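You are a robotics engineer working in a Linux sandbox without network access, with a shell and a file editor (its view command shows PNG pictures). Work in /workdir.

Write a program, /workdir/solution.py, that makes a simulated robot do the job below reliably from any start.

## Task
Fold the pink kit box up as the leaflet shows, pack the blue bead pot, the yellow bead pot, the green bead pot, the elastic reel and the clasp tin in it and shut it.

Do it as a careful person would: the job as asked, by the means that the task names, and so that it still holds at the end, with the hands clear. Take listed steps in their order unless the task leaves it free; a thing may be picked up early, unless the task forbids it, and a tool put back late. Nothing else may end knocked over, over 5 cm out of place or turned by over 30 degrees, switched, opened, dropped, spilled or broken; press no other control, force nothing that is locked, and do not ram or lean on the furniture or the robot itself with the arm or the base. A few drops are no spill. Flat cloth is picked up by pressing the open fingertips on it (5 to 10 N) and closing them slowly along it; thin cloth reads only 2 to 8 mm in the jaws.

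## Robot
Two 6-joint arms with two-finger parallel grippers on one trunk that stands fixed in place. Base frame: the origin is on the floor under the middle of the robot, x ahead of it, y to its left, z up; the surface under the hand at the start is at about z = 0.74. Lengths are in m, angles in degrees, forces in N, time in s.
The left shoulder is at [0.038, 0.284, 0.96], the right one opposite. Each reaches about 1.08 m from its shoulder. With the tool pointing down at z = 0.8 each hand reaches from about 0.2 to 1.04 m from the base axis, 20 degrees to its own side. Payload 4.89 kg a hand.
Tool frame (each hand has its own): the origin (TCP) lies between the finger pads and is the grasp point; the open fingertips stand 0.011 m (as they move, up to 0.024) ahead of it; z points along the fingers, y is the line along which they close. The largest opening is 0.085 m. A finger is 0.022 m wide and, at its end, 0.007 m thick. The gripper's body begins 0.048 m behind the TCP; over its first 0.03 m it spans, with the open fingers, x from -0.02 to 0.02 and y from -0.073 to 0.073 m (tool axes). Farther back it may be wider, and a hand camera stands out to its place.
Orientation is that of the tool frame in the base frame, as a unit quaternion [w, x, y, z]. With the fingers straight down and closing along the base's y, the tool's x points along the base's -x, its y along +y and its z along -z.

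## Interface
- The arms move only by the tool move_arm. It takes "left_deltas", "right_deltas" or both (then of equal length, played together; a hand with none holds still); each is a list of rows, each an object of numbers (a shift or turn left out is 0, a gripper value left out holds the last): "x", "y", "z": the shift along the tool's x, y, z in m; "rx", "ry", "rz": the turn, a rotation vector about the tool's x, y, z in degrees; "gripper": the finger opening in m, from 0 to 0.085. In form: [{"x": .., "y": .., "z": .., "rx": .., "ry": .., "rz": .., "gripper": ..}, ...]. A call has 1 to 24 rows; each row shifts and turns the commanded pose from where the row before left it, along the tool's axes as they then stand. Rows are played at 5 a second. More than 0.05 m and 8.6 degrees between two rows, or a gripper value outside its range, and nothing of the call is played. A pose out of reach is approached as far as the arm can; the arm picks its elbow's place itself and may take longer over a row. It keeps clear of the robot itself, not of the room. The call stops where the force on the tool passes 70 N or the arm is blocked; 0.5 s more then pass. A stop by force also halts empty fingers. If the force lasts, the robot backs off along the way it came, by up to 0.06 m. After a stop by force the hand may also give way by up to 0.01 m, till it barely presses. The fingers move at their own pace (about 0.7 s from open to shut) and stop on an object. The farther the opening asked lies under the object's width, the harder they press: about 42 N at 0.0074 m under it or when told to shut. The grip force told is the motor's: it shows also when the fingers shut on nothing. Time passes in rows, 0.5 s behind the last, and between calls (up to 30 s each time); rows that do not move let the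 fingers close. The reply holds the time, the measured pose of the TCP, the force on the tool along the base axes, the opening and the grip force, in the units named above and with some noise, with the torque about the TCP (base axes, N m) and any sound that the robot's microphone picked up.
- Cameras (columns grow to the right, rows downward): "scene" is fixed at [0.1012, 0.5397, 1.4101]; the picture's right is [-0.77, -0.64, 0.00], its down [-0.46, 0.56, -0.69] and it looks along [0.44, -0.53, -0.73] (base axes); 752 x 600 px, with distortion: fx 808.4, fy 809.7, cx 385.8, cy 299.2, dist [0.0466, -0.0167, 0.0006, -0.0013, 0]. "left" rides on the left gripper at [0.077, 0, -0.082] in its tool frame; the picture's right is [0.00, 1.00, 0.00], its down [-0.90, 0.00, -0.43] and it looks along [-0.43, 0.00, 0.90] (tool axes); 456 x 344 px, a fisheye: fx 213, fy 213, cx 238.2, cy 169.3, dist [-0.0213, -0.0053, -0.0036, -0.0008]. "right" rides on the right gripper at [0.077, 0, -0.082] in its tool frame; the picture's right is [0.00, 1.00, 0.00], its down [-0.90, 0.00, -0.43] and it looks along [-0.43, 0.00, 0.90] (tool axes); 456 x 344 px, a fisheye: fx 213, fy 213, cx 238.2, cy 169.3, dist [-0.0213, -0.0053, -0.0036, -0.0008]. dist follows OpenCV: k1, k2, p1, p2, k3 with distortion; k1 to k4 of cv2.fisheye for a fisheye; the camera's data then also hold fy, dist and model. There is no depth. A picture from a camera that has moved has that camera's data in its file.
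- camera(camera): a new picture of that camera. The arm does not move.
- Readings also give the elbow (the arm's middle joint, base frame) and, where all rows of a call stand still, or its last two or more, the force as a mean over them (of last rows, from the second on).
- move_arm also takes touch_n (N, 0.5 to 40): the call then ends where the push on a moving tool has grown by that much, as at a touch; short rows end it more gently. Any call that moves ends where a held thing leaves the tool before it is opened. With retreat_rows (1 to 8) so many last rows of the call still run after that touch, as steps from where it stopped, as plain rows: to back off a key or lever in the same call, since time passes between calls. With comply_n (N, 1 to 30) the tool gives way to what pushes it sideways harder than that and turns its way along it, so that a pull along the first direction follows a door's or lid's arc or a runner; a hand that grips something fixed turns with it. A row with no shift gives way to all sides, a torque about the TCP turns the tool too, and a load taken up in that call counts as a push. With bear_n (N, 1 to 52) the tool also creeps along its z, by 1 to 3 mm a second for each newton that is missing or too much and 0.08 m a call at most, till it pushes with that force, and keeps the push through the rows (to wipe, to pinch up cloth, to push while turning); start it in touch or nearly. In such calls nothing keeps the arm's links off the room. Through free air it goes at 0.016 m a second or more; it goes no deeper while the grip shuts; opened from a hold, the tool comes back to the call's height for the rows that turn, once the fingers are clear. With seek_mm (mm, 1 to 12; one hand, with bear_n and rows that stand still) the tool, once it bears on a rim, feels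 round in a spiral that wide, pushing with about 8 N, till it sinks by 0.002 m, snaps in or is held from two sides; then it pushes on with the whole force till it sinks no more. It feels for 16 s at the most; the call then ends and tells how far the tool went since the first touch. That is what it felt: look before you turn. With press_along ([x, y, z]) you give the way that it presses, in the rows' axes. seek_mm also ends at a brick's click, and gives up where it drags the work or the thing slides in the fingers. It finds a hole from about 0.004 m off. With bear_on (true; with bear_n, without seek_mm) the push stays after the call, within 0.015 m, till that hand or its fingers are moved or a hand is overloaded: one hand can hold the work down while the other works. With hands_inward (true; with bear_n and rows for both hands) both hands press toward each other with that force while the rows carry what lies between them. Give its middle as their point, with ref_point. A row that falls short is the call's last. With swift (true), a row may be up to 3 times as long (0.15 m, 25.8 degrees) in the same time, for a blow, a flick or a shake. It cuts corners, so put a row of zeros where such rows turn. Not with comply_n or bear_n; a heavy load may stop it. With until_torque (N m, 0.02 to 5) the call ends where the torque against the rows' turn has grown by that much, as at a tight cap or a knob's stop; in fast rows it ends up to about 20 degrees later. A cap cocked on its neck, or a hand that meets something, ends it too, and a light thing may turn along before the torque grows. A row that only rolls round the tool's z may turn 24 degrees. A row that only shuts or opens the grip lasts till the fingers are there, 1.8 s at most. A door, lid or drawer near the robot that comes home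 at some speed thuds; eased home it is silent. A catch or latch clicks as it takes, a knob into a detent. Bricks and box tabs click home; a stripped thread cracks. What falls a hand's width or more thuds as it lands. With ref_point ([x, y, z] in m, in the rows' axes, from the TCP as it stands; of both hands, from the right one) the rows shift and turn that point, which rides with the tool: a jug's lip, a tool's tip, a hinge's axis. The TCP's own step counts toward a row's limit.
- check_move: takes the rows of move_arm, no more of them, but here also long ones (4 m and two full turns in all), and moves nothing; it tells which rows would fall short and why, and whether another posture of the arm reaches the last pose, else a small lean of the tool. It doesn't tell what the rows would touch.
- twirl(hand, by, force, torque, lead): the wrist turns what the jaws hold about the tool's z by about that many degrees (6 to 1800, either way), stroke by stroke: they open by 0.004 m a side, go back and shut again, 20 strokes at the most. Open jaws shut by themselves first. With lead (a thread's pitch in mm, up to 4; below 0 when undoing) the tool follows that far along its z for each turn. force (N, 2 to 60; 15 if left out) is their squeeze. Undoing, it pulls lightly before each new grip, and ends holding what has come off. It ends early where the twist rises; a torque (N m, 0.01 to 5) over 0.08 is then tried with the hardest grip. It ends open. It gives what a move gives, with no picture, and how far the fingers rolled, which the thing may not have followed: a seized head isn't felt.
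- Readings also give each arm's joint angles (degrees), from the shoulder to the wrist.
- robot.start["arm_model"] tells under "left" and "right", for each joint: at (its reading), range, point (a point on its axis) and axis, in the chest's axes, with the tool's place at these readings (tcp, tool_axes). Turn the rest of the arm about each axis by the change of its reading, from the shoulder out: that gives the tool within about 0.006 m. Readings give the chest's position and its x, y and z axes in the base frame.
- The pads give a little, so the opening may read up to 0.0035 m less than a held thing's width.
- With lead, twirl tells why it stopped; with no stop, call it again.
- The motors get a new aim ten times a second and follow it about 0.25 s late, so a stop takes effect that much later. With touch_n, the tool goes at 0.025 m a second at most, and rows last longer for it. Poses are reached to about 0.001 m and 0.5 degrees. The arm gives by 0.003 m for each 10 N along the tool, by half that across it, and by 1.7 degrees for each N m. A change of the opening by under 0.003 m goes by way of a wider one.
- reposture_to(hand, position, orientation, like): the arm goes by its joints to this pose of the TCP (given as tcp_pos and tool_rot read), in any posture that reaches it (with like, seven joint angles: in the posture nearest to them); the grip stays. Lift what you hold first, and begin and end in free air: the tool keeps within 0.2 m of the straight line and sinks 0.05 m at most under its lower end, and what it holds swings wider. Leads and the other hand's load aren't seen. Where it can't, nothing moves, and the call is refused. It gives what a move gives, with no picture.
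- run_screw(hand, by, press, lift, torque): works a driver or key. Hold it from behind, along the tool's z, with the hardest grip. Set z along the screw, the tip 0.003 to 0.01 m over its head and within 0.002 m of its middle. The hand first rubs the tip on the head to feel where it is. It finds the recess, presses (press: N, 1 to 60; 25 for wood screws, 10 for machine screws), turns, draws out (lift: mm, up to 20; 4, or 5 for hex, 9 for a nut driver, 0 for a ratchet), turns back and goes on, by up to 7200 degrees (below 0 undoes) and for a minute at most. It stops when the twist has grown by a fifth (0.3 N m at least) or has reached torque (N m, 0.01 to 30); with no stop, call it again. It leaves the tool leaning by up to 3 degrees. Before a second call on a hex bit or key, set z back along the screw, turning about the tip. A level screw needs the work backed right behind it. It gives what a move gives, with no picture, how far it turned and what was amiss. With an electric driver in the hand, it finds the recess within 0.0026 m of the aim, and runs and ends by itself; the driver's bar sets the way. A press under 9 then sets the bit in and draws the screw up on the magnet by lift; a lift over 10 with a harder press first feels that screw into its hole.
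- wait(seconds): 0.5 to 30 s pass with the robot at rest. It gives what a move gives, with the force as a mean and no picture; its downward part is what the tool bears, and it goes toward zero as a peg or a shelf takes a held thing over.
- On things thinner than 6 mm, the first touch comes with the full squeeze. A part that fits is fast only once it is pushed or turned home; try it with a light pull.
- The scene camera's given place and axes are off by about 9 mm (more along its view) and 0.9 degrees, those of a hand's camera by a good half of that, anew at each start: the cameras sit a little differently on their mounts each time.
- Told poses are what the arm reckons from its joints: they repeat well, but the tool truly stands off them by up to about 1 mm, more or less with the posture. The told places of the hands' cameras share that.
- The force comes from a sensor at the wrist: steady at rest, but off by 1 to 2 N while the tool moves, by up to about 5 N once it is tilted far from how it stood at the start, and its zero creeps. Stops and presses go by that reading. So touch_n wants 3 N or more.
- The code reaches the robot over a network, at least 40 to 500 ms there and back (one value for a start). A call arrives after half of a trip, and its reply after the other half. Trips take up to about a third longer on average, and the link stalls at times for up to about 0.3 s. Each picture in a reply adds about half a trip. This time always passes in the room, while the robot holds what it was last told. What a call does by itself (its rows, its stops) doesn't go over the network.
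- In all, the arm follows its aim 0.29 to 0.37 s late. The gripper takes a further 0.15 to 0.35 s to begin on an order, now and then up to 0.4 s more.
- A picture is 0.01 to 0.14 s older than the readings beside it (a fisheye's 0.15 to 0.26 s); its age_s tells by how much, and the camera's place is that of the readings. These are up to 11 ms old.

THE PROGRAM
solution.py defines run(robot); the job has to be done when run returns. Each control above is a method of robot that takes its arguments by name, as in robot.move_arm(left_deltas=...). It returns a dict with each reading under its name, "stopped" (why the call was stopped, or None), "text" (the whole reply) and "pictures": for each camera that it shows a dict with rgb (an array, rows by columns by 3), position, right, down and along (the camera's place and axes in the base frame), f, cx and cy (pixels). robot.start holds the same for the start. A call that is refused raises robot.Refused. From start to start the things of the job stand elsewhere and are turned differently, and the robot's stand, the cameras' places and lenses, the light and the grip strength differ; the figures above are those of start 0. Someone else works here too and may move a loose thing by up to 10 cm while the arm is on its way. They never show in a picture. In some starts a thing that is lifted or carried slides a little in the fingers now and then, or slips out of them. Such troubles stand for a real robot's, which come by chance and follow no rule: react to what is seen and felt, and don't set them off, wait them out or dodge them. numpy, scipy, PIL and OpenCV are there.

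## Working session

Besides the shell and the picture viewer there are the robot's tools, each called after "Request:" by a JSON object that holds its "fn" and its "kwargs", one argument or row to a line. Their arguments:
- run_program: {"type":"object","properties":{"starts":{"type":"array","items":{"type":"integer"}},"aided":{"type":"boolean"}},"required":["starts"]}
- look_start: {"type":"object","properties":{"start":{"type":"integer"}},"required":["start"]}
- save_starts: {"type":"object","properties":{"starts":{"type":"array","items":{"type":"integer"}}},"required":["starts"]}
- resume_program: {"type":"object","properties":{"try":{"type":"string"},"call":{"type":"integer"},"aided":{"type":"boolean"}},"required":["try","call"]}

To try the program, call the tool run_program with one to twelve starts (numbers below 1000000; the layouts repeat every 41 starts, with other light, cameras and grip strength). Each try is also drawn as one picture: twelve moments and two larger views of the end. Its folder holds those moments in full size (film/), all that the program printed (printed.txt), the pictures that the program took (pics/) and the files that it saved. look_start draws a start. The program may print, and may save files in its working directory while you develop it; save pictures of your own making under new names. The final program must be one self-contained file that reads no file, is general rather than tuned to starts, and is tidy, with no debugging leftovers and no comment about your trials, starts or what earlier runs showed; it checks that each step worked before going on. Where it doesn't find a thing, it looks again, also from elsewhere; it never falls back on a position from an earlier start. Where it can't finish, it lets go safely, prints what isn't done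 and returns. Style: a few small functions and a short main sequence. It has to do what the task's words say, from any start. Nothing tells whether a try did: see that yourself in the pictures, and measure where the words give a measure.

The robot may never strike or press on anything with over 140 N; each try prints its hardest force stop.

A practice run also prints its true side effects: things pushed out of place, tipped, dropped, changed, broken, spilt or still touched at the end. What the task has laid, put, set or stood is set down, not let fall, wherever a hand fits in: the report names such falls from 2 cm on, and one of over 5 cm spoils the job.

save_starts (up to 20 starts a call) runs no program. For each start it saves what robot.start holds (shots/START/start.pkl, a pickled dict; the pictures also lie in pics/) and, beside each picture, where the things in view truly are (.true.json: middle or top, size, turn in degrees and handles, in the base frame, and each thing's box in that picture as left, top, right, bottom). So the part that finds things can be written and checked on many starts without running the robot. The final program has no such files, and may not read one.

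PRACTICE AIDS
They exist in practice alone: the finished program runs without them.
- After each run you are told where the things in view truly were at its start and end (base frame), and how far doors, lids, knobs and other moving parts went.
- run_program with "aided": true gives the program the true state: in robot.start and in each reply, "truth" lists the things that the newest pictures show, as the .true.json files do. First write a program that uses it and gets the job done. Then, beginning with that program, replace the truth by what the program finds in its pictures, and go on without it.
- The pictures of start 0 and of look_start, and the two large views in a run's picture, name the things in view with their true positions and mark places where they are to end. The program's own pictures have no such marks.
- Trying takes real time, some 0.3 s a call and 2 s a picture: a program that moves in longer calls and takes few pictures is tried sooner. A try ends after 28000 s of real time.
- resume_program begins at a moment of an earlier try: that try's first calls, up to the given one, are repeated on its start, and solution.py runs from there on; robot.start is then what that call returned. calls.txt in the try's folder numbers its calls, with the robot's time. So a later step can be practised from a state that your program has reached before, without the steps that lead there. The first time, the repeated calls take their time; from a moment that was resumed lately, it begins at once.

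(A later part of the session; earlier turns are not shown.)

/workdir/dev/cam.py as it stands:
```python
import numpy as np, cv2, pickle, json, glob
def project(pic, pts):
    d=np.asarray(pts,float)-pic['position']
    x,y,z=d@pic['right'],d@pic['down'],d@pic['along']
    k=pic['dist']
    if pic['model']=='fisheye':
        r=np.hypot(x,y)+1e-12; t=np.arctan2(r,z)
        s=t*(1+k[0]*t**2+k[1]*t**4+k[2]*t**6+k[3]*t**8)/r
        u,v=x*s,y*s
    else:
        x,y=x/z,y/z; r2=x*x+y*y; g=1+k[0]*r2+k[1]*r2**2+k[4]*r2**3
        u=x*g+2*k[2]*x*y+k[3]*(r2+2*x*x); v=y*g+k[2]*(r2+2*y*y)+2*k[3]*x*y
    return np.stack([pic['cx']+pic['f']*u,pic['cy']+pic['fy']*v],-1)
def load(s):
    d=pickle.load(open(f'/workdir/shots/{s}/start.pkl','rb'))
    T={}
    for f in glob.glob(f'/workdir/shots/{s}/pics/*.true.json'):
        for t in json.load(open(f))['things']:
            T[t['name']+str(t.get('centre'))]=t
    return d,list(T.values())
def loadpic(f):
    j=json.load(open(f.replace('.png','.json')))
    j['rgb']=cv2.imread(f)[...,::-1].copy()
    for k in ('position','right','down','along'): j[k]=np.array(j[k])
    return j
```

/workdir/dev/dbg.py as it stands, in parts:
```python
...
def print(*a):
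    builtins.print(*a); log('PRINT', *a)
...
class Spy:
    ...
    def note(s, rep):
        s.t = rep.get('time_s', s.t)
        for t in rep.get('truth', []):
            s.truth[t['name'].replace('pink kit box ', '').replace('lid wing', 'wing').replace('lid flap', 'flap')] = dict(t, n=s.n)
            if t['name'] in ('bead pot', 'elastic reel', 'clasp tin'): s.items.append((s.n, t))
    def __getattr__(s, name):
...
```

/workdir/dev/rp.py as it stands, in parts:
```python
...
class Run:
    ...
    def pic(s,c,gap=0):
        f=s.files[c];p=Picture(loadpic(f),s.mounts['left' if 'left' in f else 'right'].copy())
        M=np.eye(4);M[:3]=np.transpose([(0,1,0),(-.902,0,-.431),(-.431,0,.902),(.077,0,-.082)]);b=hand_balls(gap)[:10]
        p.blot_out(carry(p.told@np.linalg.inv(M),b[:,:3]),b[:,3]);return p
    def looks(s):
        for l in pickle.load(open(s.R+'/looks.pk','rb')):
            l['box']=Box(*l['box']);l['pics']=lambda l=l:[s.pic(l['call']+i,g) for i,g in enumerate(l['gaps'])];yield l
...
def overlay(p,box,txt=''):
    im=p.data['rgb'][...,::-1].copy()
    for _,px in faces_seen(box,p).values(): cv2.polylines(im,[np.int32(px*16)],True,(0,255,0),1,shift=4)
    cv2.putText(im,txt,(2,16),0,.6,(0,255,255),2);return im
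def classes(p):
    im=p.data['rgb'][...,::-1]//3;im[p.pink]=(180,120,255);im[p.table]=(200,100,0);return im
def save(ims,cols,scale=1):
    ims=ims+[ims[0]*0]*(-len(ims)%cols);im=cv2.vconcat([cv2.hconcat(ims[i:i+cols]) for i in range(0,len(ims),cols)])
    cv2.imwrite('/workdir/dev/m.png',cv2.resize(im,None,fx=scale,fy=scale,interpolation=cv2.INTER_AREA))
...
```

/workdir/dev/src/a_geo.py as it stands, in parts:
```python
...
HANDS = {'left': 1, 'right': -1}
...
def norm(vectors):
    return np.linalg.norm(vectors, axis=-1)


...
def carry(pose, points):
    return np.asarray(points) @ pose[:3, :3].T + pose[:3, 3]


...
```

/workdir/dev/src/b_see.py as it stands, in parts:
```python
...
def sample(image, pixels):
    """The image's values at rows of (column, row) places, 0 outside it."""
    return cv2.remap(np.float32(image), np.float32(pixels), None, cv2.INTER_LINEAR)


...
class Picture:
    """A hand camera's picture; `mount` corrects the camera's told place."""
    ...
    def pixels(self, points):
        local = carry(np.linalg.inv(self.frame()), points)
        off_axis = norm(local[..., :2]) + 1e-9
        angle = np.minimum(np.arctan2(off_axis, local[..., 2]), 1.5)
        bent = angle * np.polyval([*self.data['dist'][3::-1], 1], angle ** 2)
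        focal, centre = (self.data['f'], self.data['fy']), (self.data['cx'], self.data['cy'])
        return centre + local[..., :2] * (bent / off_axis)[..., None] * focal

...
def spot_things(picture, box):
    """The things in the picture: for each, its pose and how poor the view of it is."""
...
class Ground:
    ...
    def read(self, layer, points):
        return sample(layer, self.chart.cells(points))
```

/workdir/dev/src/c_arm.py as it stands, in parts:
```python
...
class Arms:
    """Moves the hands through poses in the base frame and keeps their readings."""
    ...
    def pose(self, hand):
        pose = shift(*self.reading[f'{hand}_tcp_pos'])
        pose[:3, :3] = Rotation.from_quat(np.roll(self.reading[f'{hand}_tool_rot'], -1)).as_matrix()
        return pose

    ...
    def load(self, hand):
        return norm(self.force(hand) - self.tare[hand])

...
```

View /workdir/dev/m.png

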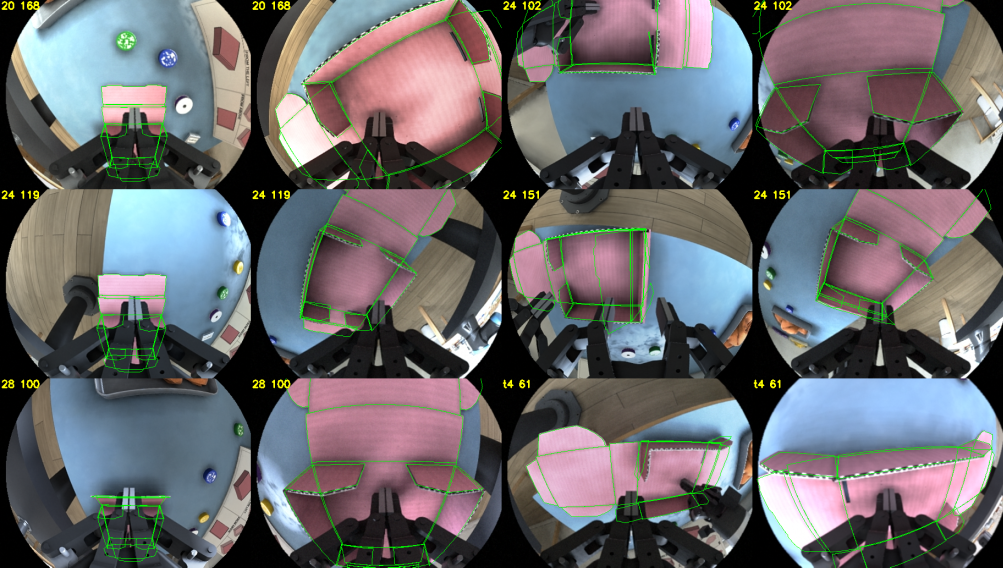

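```bash
cd /workdir && cat > /tmp/t.py <<'E'
exec(open('/workdir/dev/rp.py').read())
for s in (4,24,28):
    r=Run('045_start%d'%s);d=pickle.load(open('/workdir/shots/%d/start.pkl'%s,'rb'));A=Arms(type('R',(),{'start':d}))
    M={h:np.linalg.inv(A.pose(h))@Picture(d['pictures'][h],np.zeros(6)).told for h in HANDS}
    for g,st in sorted(r.states.items(),key=lambda k:k[1]['call'])[:13]:
        o=''
        for c in (st['call']-1,st['call']):
            if c in r.files:
                h='left' if 'left' in r.files[c] else 'right';P=r.pic(c).told@np.linalg.inv(M[h]);a=st['aim'][h]
                if h!=st['holder']: o+=' %s%s %.1f orth %.0e'%(h[0],(P-a)[:3,3]*1e3,np.degrees(norm(Rotation.from_matrix(P[:3,:3].T@a[:3,:3]).as_rotvec())),abs(a[:3,:3].T@a[:3,:3]-np.eye(3)).max())
        if s==4 or st['call']%3==0: print(s,st['call'],o)
E
python3 /tmp/t.py
```

```text
4 14  l[-0.4  0.1 -0.3] 0.1 orth 6e-49 r[ 0.4 -0.   0.2] 0.2 orth 6e-49
4 37  l[-0.9  0.4 -1.2] 0.2 orth 4e-16 r[-0.   0.4  0.3] 0.1 orth 4e-16
4 52  l[-0.6  1.3 -0.5] 0.2 orth 6e-16 r[-0.3 -0.  -0.5] 0.2 orth 6e-16
4 62  l[-1.1  0.7 -0.1] 0.2 orth 4e-16
4 73  r[-1.3  0.1  0.7] 0.2 orth 4e-16
4 85  l[-1.3  0.7 -0.8] 0.1 orth 6e-16
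4 105  r[-1.3  0.1  0.3] 0.1 orth 6e-16
4 120  l[ 1.1 -0.  -0.1] 0.3 orth 4e-16
4 139 
4 171  l[-0.2  0.9  0.7] 0.3 orth 4e-16 r[-1.   1.4  0.3] 0.2 orth 6e-16
4 185  l[0.  0.9 1.4] 0.1 orth 4e-16 r[-0.8 -0.2 -0.3] 0.1 orth 4e-16
4 199  l[-0.3 -0.3  1.5] 0.3 orth 4e-16 r[-0.5 -0.9  0.4] 0.3 orth 7e-16
4 213  r[-1.7 -1.  -0.3] 0.2 orth 4e-16
24 60  l[ 0.5  0.2 -0.1] 0.2 orth 3e-17 r[-0.6  0.5  1. ] 0.2 orth 2e-16
24 219  l[0.6 2.1 0.1] 0.2 orth 3e-16 r[ 0.6 -0.8  2.1] 0.2 orth 3e-16
28 54  r[ 1.1  1.3 -0.1] 0.2 orth 2e-16
28 63  r[ 1.1  1.1 -0.1] 0.3 orth 2e-16
28 75  l[-0.5 -0.2 -1.3] 0.2 orth 2e-16
28 87  l[-0.9 -0.7 -1.6] 0.2 orth 2e-16
28 141  l[-1.   0.5 -1.6] 0.2 orth 4e-16 r[ 0.4 -0.1 -0.1] 0.1 orth 4e-16
```

```bash
cd /workdir && cat > /tmp/t.py <<'E'
exec(open('/workdir/dev/rp.py').read())
ims=[];cl=[]
for s,lo in ((28,347),(24,300),(37,291),(4,16)):
    r=Run('045_start%d'%s)
    l=[l for l in r.looks() if l['call']>=lo][0];p=l['pics']()[0];im=overlay(p,l['box'],str(l['call']))
    for n,(P,q) in spot_things(p,l['box']).items():
        px=p.pixels(P[:3,3]+Z*.017);cv2.putText(im,n[:3],np.int32(px),0,.5,(0,0,255),2)
    ims.append(im);cl.append(classes(p))
    for t in l['items']:
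        if t['name']!='bead pot':
            px=p.pixels(np.array([t['centre']])+[[.012,0,.009],[0,.012,.009],[-.012,0,.009]])[None];print(s,t['name'],sample(p.data['rgb'],px).mean(1),(sample(p.tint,px).mean(1)*100))
    px=p.pixels(carry(l['box'].pose,[[.045,.045,0],[-.045,.045,0],[.045,-.04,0],[-.045,-.04,0]]))[None];print('  floor',sample(p.red,px),(sample(p.tint,px)*100).round().tolist())
save(ims+cl,4,.6)
E
python3 /tmp/t.py
```

```text
28 elastic reel [[231.2 232.9 244.6]] [[ 19.3 -13.9]]
28 clasp tin [[228.9 229.1 237.1]] [[ 19.9 -15.1]]
  floor [[157.9  90.4 133.1 112.3]] [[[61.0, -2.0], [57.0, -5.0], [63.0, 1.0], [57.0, -3.0]]]
24 elastic reel [[180.  188.1 192.9]] [[ 21.4 -14.2]]
24 clasp tin [[0. 0. 0.]] [[0. 0.]]
  floor [[149.6  88.2 139.8 105.3]] [[[60.0, -2.0], [56.0, -3.0], [61.0, -4.0], [60.0, -2.0]]]
37 elastic reel [[240.4 240.8 244.7]] [[ 20.1 -16.4]]
37 clasp tin [[252.3 252.8 253.6]] [[ 19.5 -17.4]]
  floor [[144.3 182.2 166.4 190.4]] [[[56.0, -5.0], [56.0, -4.0], [56.0, -4.0], [57.0, -4.0]]]
4 elastic reel [[20.5 17.9 18.1]] [[ 38.5 -10.5]]
4 clasp tin [[38.6 40.8 44.4]] [[25.4 -7.6]]
  floor [[258.5 256.2 257.7 255.6]] [[[37.0, -3.0], [40.0, -2.0], [34.0, -4.0], [41.0, -2.0]]]
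```

View /workdir/dev/m.png

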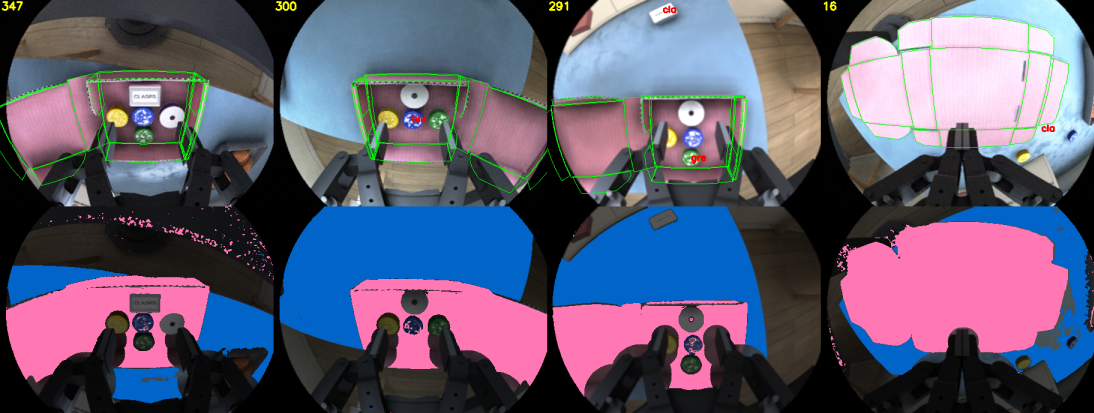

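```bash
cd /workdir; wc dev/src/*.py; cat dev/src/a_geo.py dev/src/c_arm.py
```

```text
  165   765  5931 dev/src/a_geo.py
  260  1526 12575 dev/src/b_see.py
  150   932  7180 dev/src/c_arm.py
  232  1323 11463 dev/src/d_cell.py
  430  2443 19835 dev/src/e_steps.py
 1237  6989 56984 total
"""Fold the pink kit box, pack the five things in it and shut it.

Poses are 4 x 4 matrices.  The box frame lies on the table under the middle of
the box's floor, with y toward the lid and z up.  One hand holds the card down
while the other folds; which hand does what is planned anew for each fold.
"""
from itertools import product

import cv2
import numpy as np
from scipy import ndimage
from scipy.optimize import least_squares
from scipy.spatial import cKDTree
from scipy.spatial.distance import cdist
from scipy.spatial.transform import Rotation

X, Y, Z = np.eye(3)
TABLE = 0.74        # height of the table top
CARD = 0.0026       # thickness of the card
TIP = 0.0235        # how far the shut fingertips stand ahead of the TCP
HOVER = 0.1         # height at which the fingertips pass over the walls
HANDS = {'left': 1, 'right': -1}
SIDES = {'right': 1, 'left': -1}

# For each thing: its width between the jaws and its width across them.
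THINGS = {
    'blue bead pot': (0.037, 0.037),
    'yellow bead pot': (0.037, 0.037),
    'green bead pot': (0.037, 0.037),
    'elastic reel': (0.044, 0.044),
    'clasp tin': (0.051, 0.035),
}
THING_HEIGHT = 0.017


class Trouble(Exception):
    """A step did not go as it should."""


# ---------------------------------------------------------------- geometry

def sin(degrees):
    return np.sin(np.radians(degrees))


def cos(degrees):
    return np.cos(np.radians(degrees))


def norm(vectors):
    return np.linalg.norm(vectors, axis=-1)


def unit(vectors):
    return vectors / (norm(vectors)[..., None] + 1e-12)


def shift(x=0.0, y=0.0, z=0.0):
    pose = np.eye(4)
    pose[:3, 3] = x, y, z
    return pose


def turn(axis, degrees, about=(0, 0, 0)):
    pose = np.eye(4)
    pose[:3, :3] = cv2.Rodrigues(np.radians(degrees) * np.asarray(axis, float))[0]
    pose[:3, 3] = about - pose[:3, :3] @ about
    return pose


def carry(pose, points):
    return np.asarray(points) @ pose[:3, :3].T + pose[:3, 3]


def grid(xs, ys):
    return np.array([(x, y, 0.0) for x, y in product(xs, ys)])


def tool(point, yaw=0, lean=(0, 0), at=(0, 0, TIP)):
    """A tool that points down with its own point `at` on `point`.

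    Its x axis points to `yaw`; its wrist leans toward x and y by `lean`.
    """
    return (shift(*point) @ turn((-lean[1], lean[0], 0), 1) @ turn(Z, yaw)
            @ turn(X, 180) @ shift(*-np.asarray(at)))


# ---------------------------------------------------------------- the box

class Panel:
    """A flat piece of the blank; its crease's frame has x pointing across it."""

    def __init__(self, parent, hinge, heading, corners):
        self.parent = parent
        self.crease = shift(*hinge) @ turn(Z, heading)
        corners = np.array([(x, y, CARD / 2) for x, y in corners])
        if cv2.contourArea(np.float32(corners[:, :2]), oriented=True) < 0:
            corners = corners[::-1]
        sides = [np.linspace(a, b, int(norm(b - a) / 0.008) + 1, endpoint=False)
                 for a, b in zip(corners, np.roll(corners, -1, axis=0))]
        self.outline = np.vstack(sides)
        self.reach = carry(np.linalg.inv(self.crease), corners)[:, 0].max()

    def folded(self, angle):
        return turn(-self.crease[:3, 1], angle, self.crease[:3, 3] + Z * CARD / 2)


def cut_blank():
    def whole(*half):
        return list(half) + [(-x, y) for x, y in half[::-1]]

    panels = {
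        'floor': Panel(None, (0, 0), 0, whole((.0765, -.0815), (.0765, .0818))),
        'front wall': Panel('floor', (0, -.0815), -90, whole((.078, -.1315), (.078, -.0815))),
        'wall top': Panel('front wall', (0, -.1315), -90, whole((.074, -.1384), (.074, -.1315))),
        'inner wall': Panel('wall top', (0, -.1384), -90, whole(
            (.023, -.1865), (.028, -.1895), (.057, -.1895), (.061, -.1865), (.071, -.1865),
            (.074, -.1384))),
        'back wall': Panel('floor', (0, .0818), 90, whole((.076, .0818), (.076, .1319))),
        'lid': Panel('back wall', (0, .1319), 90, whole((.072, .1319), (.072, .2846))),
        'flap': Panel('lid', (0, .2846), 90, whole((.0665, .2846), (.055, .326))),
    }
    side = np.array([(.0765, -.078), (.1267, -.078), (.1267, .078), (.0765, .078)])
    ear = np.array([(.0803, .078), (.1245, .078), (.1245, .117), (.114, .1365), (.0803, .1365)])
    wing = np.array([(.072, .139), (.08, .14), (.087, .144), (.097, .154), (.1055, .167),
                     (.1135, .183), (.1135, .261), (.072, .279)])
    for name, sx in SIDES.items():
        panels[f'{name} side'] = Panel('floor', (sx * .0765, 0), 90 - 90 * sx, side * (sx, 1))
        panels[f'{name} wing'] = Panel('lid', (sx * .072, .222), 90 - 90 * sx, wing * (sx, 1))
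        for end, sy in (('front', -1), ('back', 1)):
            panels[f'{name} {end} ear'] = Panel(f'{name} side', (sx * .1, sy * .078), 90 * sy,
                                                ear * (sx, sy))
    return panels


PANELS = cut_blank()


class Box:
    """Where the box is and how far each of its creases is bent."""

    def __init__(self, pose, angles=()):
        self.pose = pose
        self.angles = {**dict.fromkeys(PANELS, 0.0), **dict(angles)}

    def bent(self, angles):
        return Box(self.pose, {**self.angles, **angles})

    def frames(self):
        frames = {}
        for name, panel in PANELS.items():
            frames[name] = frames.get(panel.parent, self.pose) @ panel.folded(self.angles[name])
        return frames

    def outlines(self):
        return {name: carry(frame, PANELS[name].outline) for name, frame in self.frames().items()}

    def raised(self, without=()):
        """Points on all card that stands up from the table."""
        points = np.vstack([line.mean(0) + share * (line - line.mean(0))
                            for name, line in self.outlines().items() if name not in without
                            for share in (1, 0.65, 0.3)])
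        return points[points[:, 2] > TABLE + 0.012]


# ---------------------------------------------------------------- the arms

ARM_ROOT = np.array([0.06, 0.42, 0.96])


def arm_axes(hand, wrist, along):
    """For wrist centres and tool directions: the arm's root, its plane and its wrist axis."""
    side = HANDS[hand]
    root = ARM_ROOT * (1, side, 1)
    away = (wrist - root)[..., :2]
    pan = np.arctan2(away[..., 1], away[..., 0]) + side * np.arcsin(0.134 / norm(away).clip(0.14))
    ahead = np.stack([np.cos(pan), np.sin(pan), 0 * pan], axis=-1)
    outward = side * np.cross(Z, ahead)
    return root, ahead, outward, side * unit(np.cross(along, outward))


def wrist_of(poses):
    return poses[..., :3, 3] - 0.242 * poses[..., :3, 2]


def roll_of(hand, poses):
    """The angle of the last joint."""
    x, along = poses[..., :3, 0], poses[..., :3, 2]
    zero = -arm_axes(hand, wrist_of(poses), along)[3]
    return np.degrees(np.arctan2((np.cross(zero, x) * along).sum(-1), (zero * x).sum(-1)))


def between(hand, start, end, shares):
    """Poses on the way from start to end, with the last joint staying in its range."""
    shares = np.asarray(shares)[:, None]
    poses = start + shares[..., None] * (end - start)
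    along = poses[:, :3, 2] = unit(poses[:, :3, 2])
    zero = -arm_axes(hand, wrist_of(poses), along)[3]
    roll = (1 - shares) * roll_of(hand, start) + shares * roll_of(hand, end)
    poses[:, :3, 0] = cos(roll) * zero + sin(roll) * np.cross(along, zero)
    poses[:, :3, 1] = np.cross(along, poses[:, :3, 0])
    return poses


def rows_between(hand, start, ends):
    """How many rows the way to each end takes at travelling speed."""
    tilt = np.degrees(norm(ends[..., :3, 2] - start[:3, 2]))
    roll = roll_of(hand, ends) - roll_of(hand, start)
    return np.hypot(norm(ends[..., :3, 3] - start[:3, 3]) / 0.04, np.hypot(tilt, roll) / 7.5)


def hand_balls(gap):
    """The hand as balls (x, y, z, radius) in the tool frame."""
    balls = [(0, side * y, height, radius) for side in (-1, 1) for y, height, radius in (
        (gap / 2 + .001, .01, .01), (gap / 2 + .001, .028, .01), (.45 * gap + .016, .058, .017),
        (.2 * gap + .045, .082, .017), (.1 * gap + .04, .105, .018))]
    balls += [(0, 0, .085, .02), (0, 0, .125, .038), (0, 0, .165, .04), (0, 0, .215, .042),
              (.077, 0, .105, .021), (.055, 0, .13, .016), (-.045, 0, .14, .022)]
    return np.array(balls) * (1, 1, -1, 1) + (0, 0, TIP, 0)


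def arm_balls(hand, poses, gap):
    """Hand and arm as balls for each pose: centres, radii, and the reach to spare."""
    wrist = wrist_of(poses)
    root, ahead, outward, axis = arm_axes(hand, wrist, poses[..., :3, 2])
    bend = wrist - 0.1 * axis
    far, high = ((bend - root) * ahead).sum(-1), (bend - root)[..., 2]
    span = np.hypot(far, high)
    rise = np.arctan2(high, far) + np.arccos(((.425 ** 2 + span ** 2 - .392 ** 2) / (.85 * span)).clip(-1, 1))
    elbow = root + 0.425 * (np.cos(rise)[..., None] * ahead + np.sin(rise)[..., None] * Z)
    joints = [wrist, bend, bend + .127 * outward, elbow, elbow - .138 * outward, root - .138 * outward]
    own = hand_balls(gap)
    centres = [poses[..., :3, :3] @ ball[:3] + poses[..., :3, 3] for ball in own]
    radii = list(own[:, 3])
    for a, b, count, radius in zip(joints, joints[1:], (2, 3, 7, 2, 5), (.052, .052, .05, .065, .06)):
        centres += [a + (b - a) * k / count for k in range(count)]
        radii += [radius] * count
    from_trunk = poses[..., 0, 3] - 0.06 * (poses[..., 0, 2] + abs(poses[..., 0, 1])) - 0.185
    spare = np.min([(168 - abs(roll_of(hand, poses))) / 600, 0.8 - span, span - 0.16, far - 0.06, from_trunk], axis=0)
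    return np.stack(centres, axis=-2), np.array(radii), spare


def parked(hand):
    return tool((0.4, 0.42 * HANDS[hand], TABLE + 0.3), 180)


class Arms:
    """Moves the hands through poses in the base frame and keeps their readings."""

    def __init__(self, robot):
        self.robot, self.reading = robot, dict(robot.start)
        self.aim = {hand: self.pose(hand) for hand in HANDS}
        self.gap = dict.fromkeys(HANDS, 0.085)
        self.tare = dict.fromkeys(HANDS, 0.0)

    def pose(self, hand):
        pose = shift(*self.reading[f'{hand}_tcp_pos'])
        pose[:3, :3] = Rotation.from_quat(np.roll(self.reading[f'{hand}_tool_rot'], -1)).as_matrix()
        return pose

    def force(self, hand):
        return np.array(self.reading.get(f'{hand}_mean force') or self.reading[f'{hand}_wrist_force'])

    def load(self, hand):
        return norm(self.force(hand) - self.tare[hand])

    def opening(self, hand):
        return self.reading[f'{hand}_finger_gap']

    def rows(self, paths, step):
        """Cuts paths of equally many poses into rows of at most `step` metres."""
        rows, now = {hand: [] for hand in paths}, dict(self.aim)
        for poses in zip(*paths.values()):
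            moves = [np.linalg.inv(now[hand]) @ pose for hand, pose in zip(paths, poses)]
            spins = [Rotation.from_matrix(move[:3, :3]).as_rotvec(degrees=True) for move in moves]
            count = 1 + int(max(max(norm(move[:3, 3]) for move in moves) / step, norm(spins).max() / 8.5))
            for hand, move, spin in zip(paths, moves, spins):
                for k in range(count):
                    values = *(move[:3, 3] @ turn(spin, k / count)[:3, :3]), *spin
                    rows[hand].append({key: float(value) / count for key, value
                                       in zip(('x', 'y', 'z', 'rx', 'ry', 'rz'), values)})
            now.update(zip(paths, poses))
        return rows

    def move(self, paths, step=0.049, gaps=(), **options):
        """Plays the paths together; gives False where the hands did not get to their ends."""
        rows = self.rows(paths, step)
        for hand, gap in dict(gaps).items():
            rows[hand][0]['gripper'] = self.gap[hand] = float(gap)
        for first in range(0, len(next(iter(rows.values()))), 24):
            chunk = {f'{hand}_deltas': own[first:first + 24] for hand, own in rows.items()}
            self.reading = self.robot.move_arm(**chunk, **options)
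            if self.reading['stopped']:
                self.aim = {hand: self.pose(hand) for hand in HANDS}
                return False
        self.aim.update({hand: path[-1] for hand, path in paths.items()})
        short = [hand for hand in paths
                 if norm((self.pose(hand) - self.aim[hand])[:3, 3]) > 0.005 + norm(self.force(hand)) / 1500]
        self.aim.update({hand: self.pose(hand) for hand in short})
        return not short

    def follow(self, paths, **options):
        if not self.move(paths, **options):
            raise Trouble(self.reading['stopped'] or 'the arm does not reach that far')

    def land(self, poses):
        """Takes hands straight down to their poses, feeling their way over the last of it."""
        self.follow({hand: [shift(z=0.022) @ pose] * 3 for hand, pose in poses.items()}, step=0.03)
        self.tare.update({hand: self.force(hand) for hand in poses})
        self.follow({hand: [pose] for hand, pose in poses.items()}, step=0.005, touch_n=15)

    def wait(self, seconds):
        self.reading = self.robot.wait(seconds=seconds)
```

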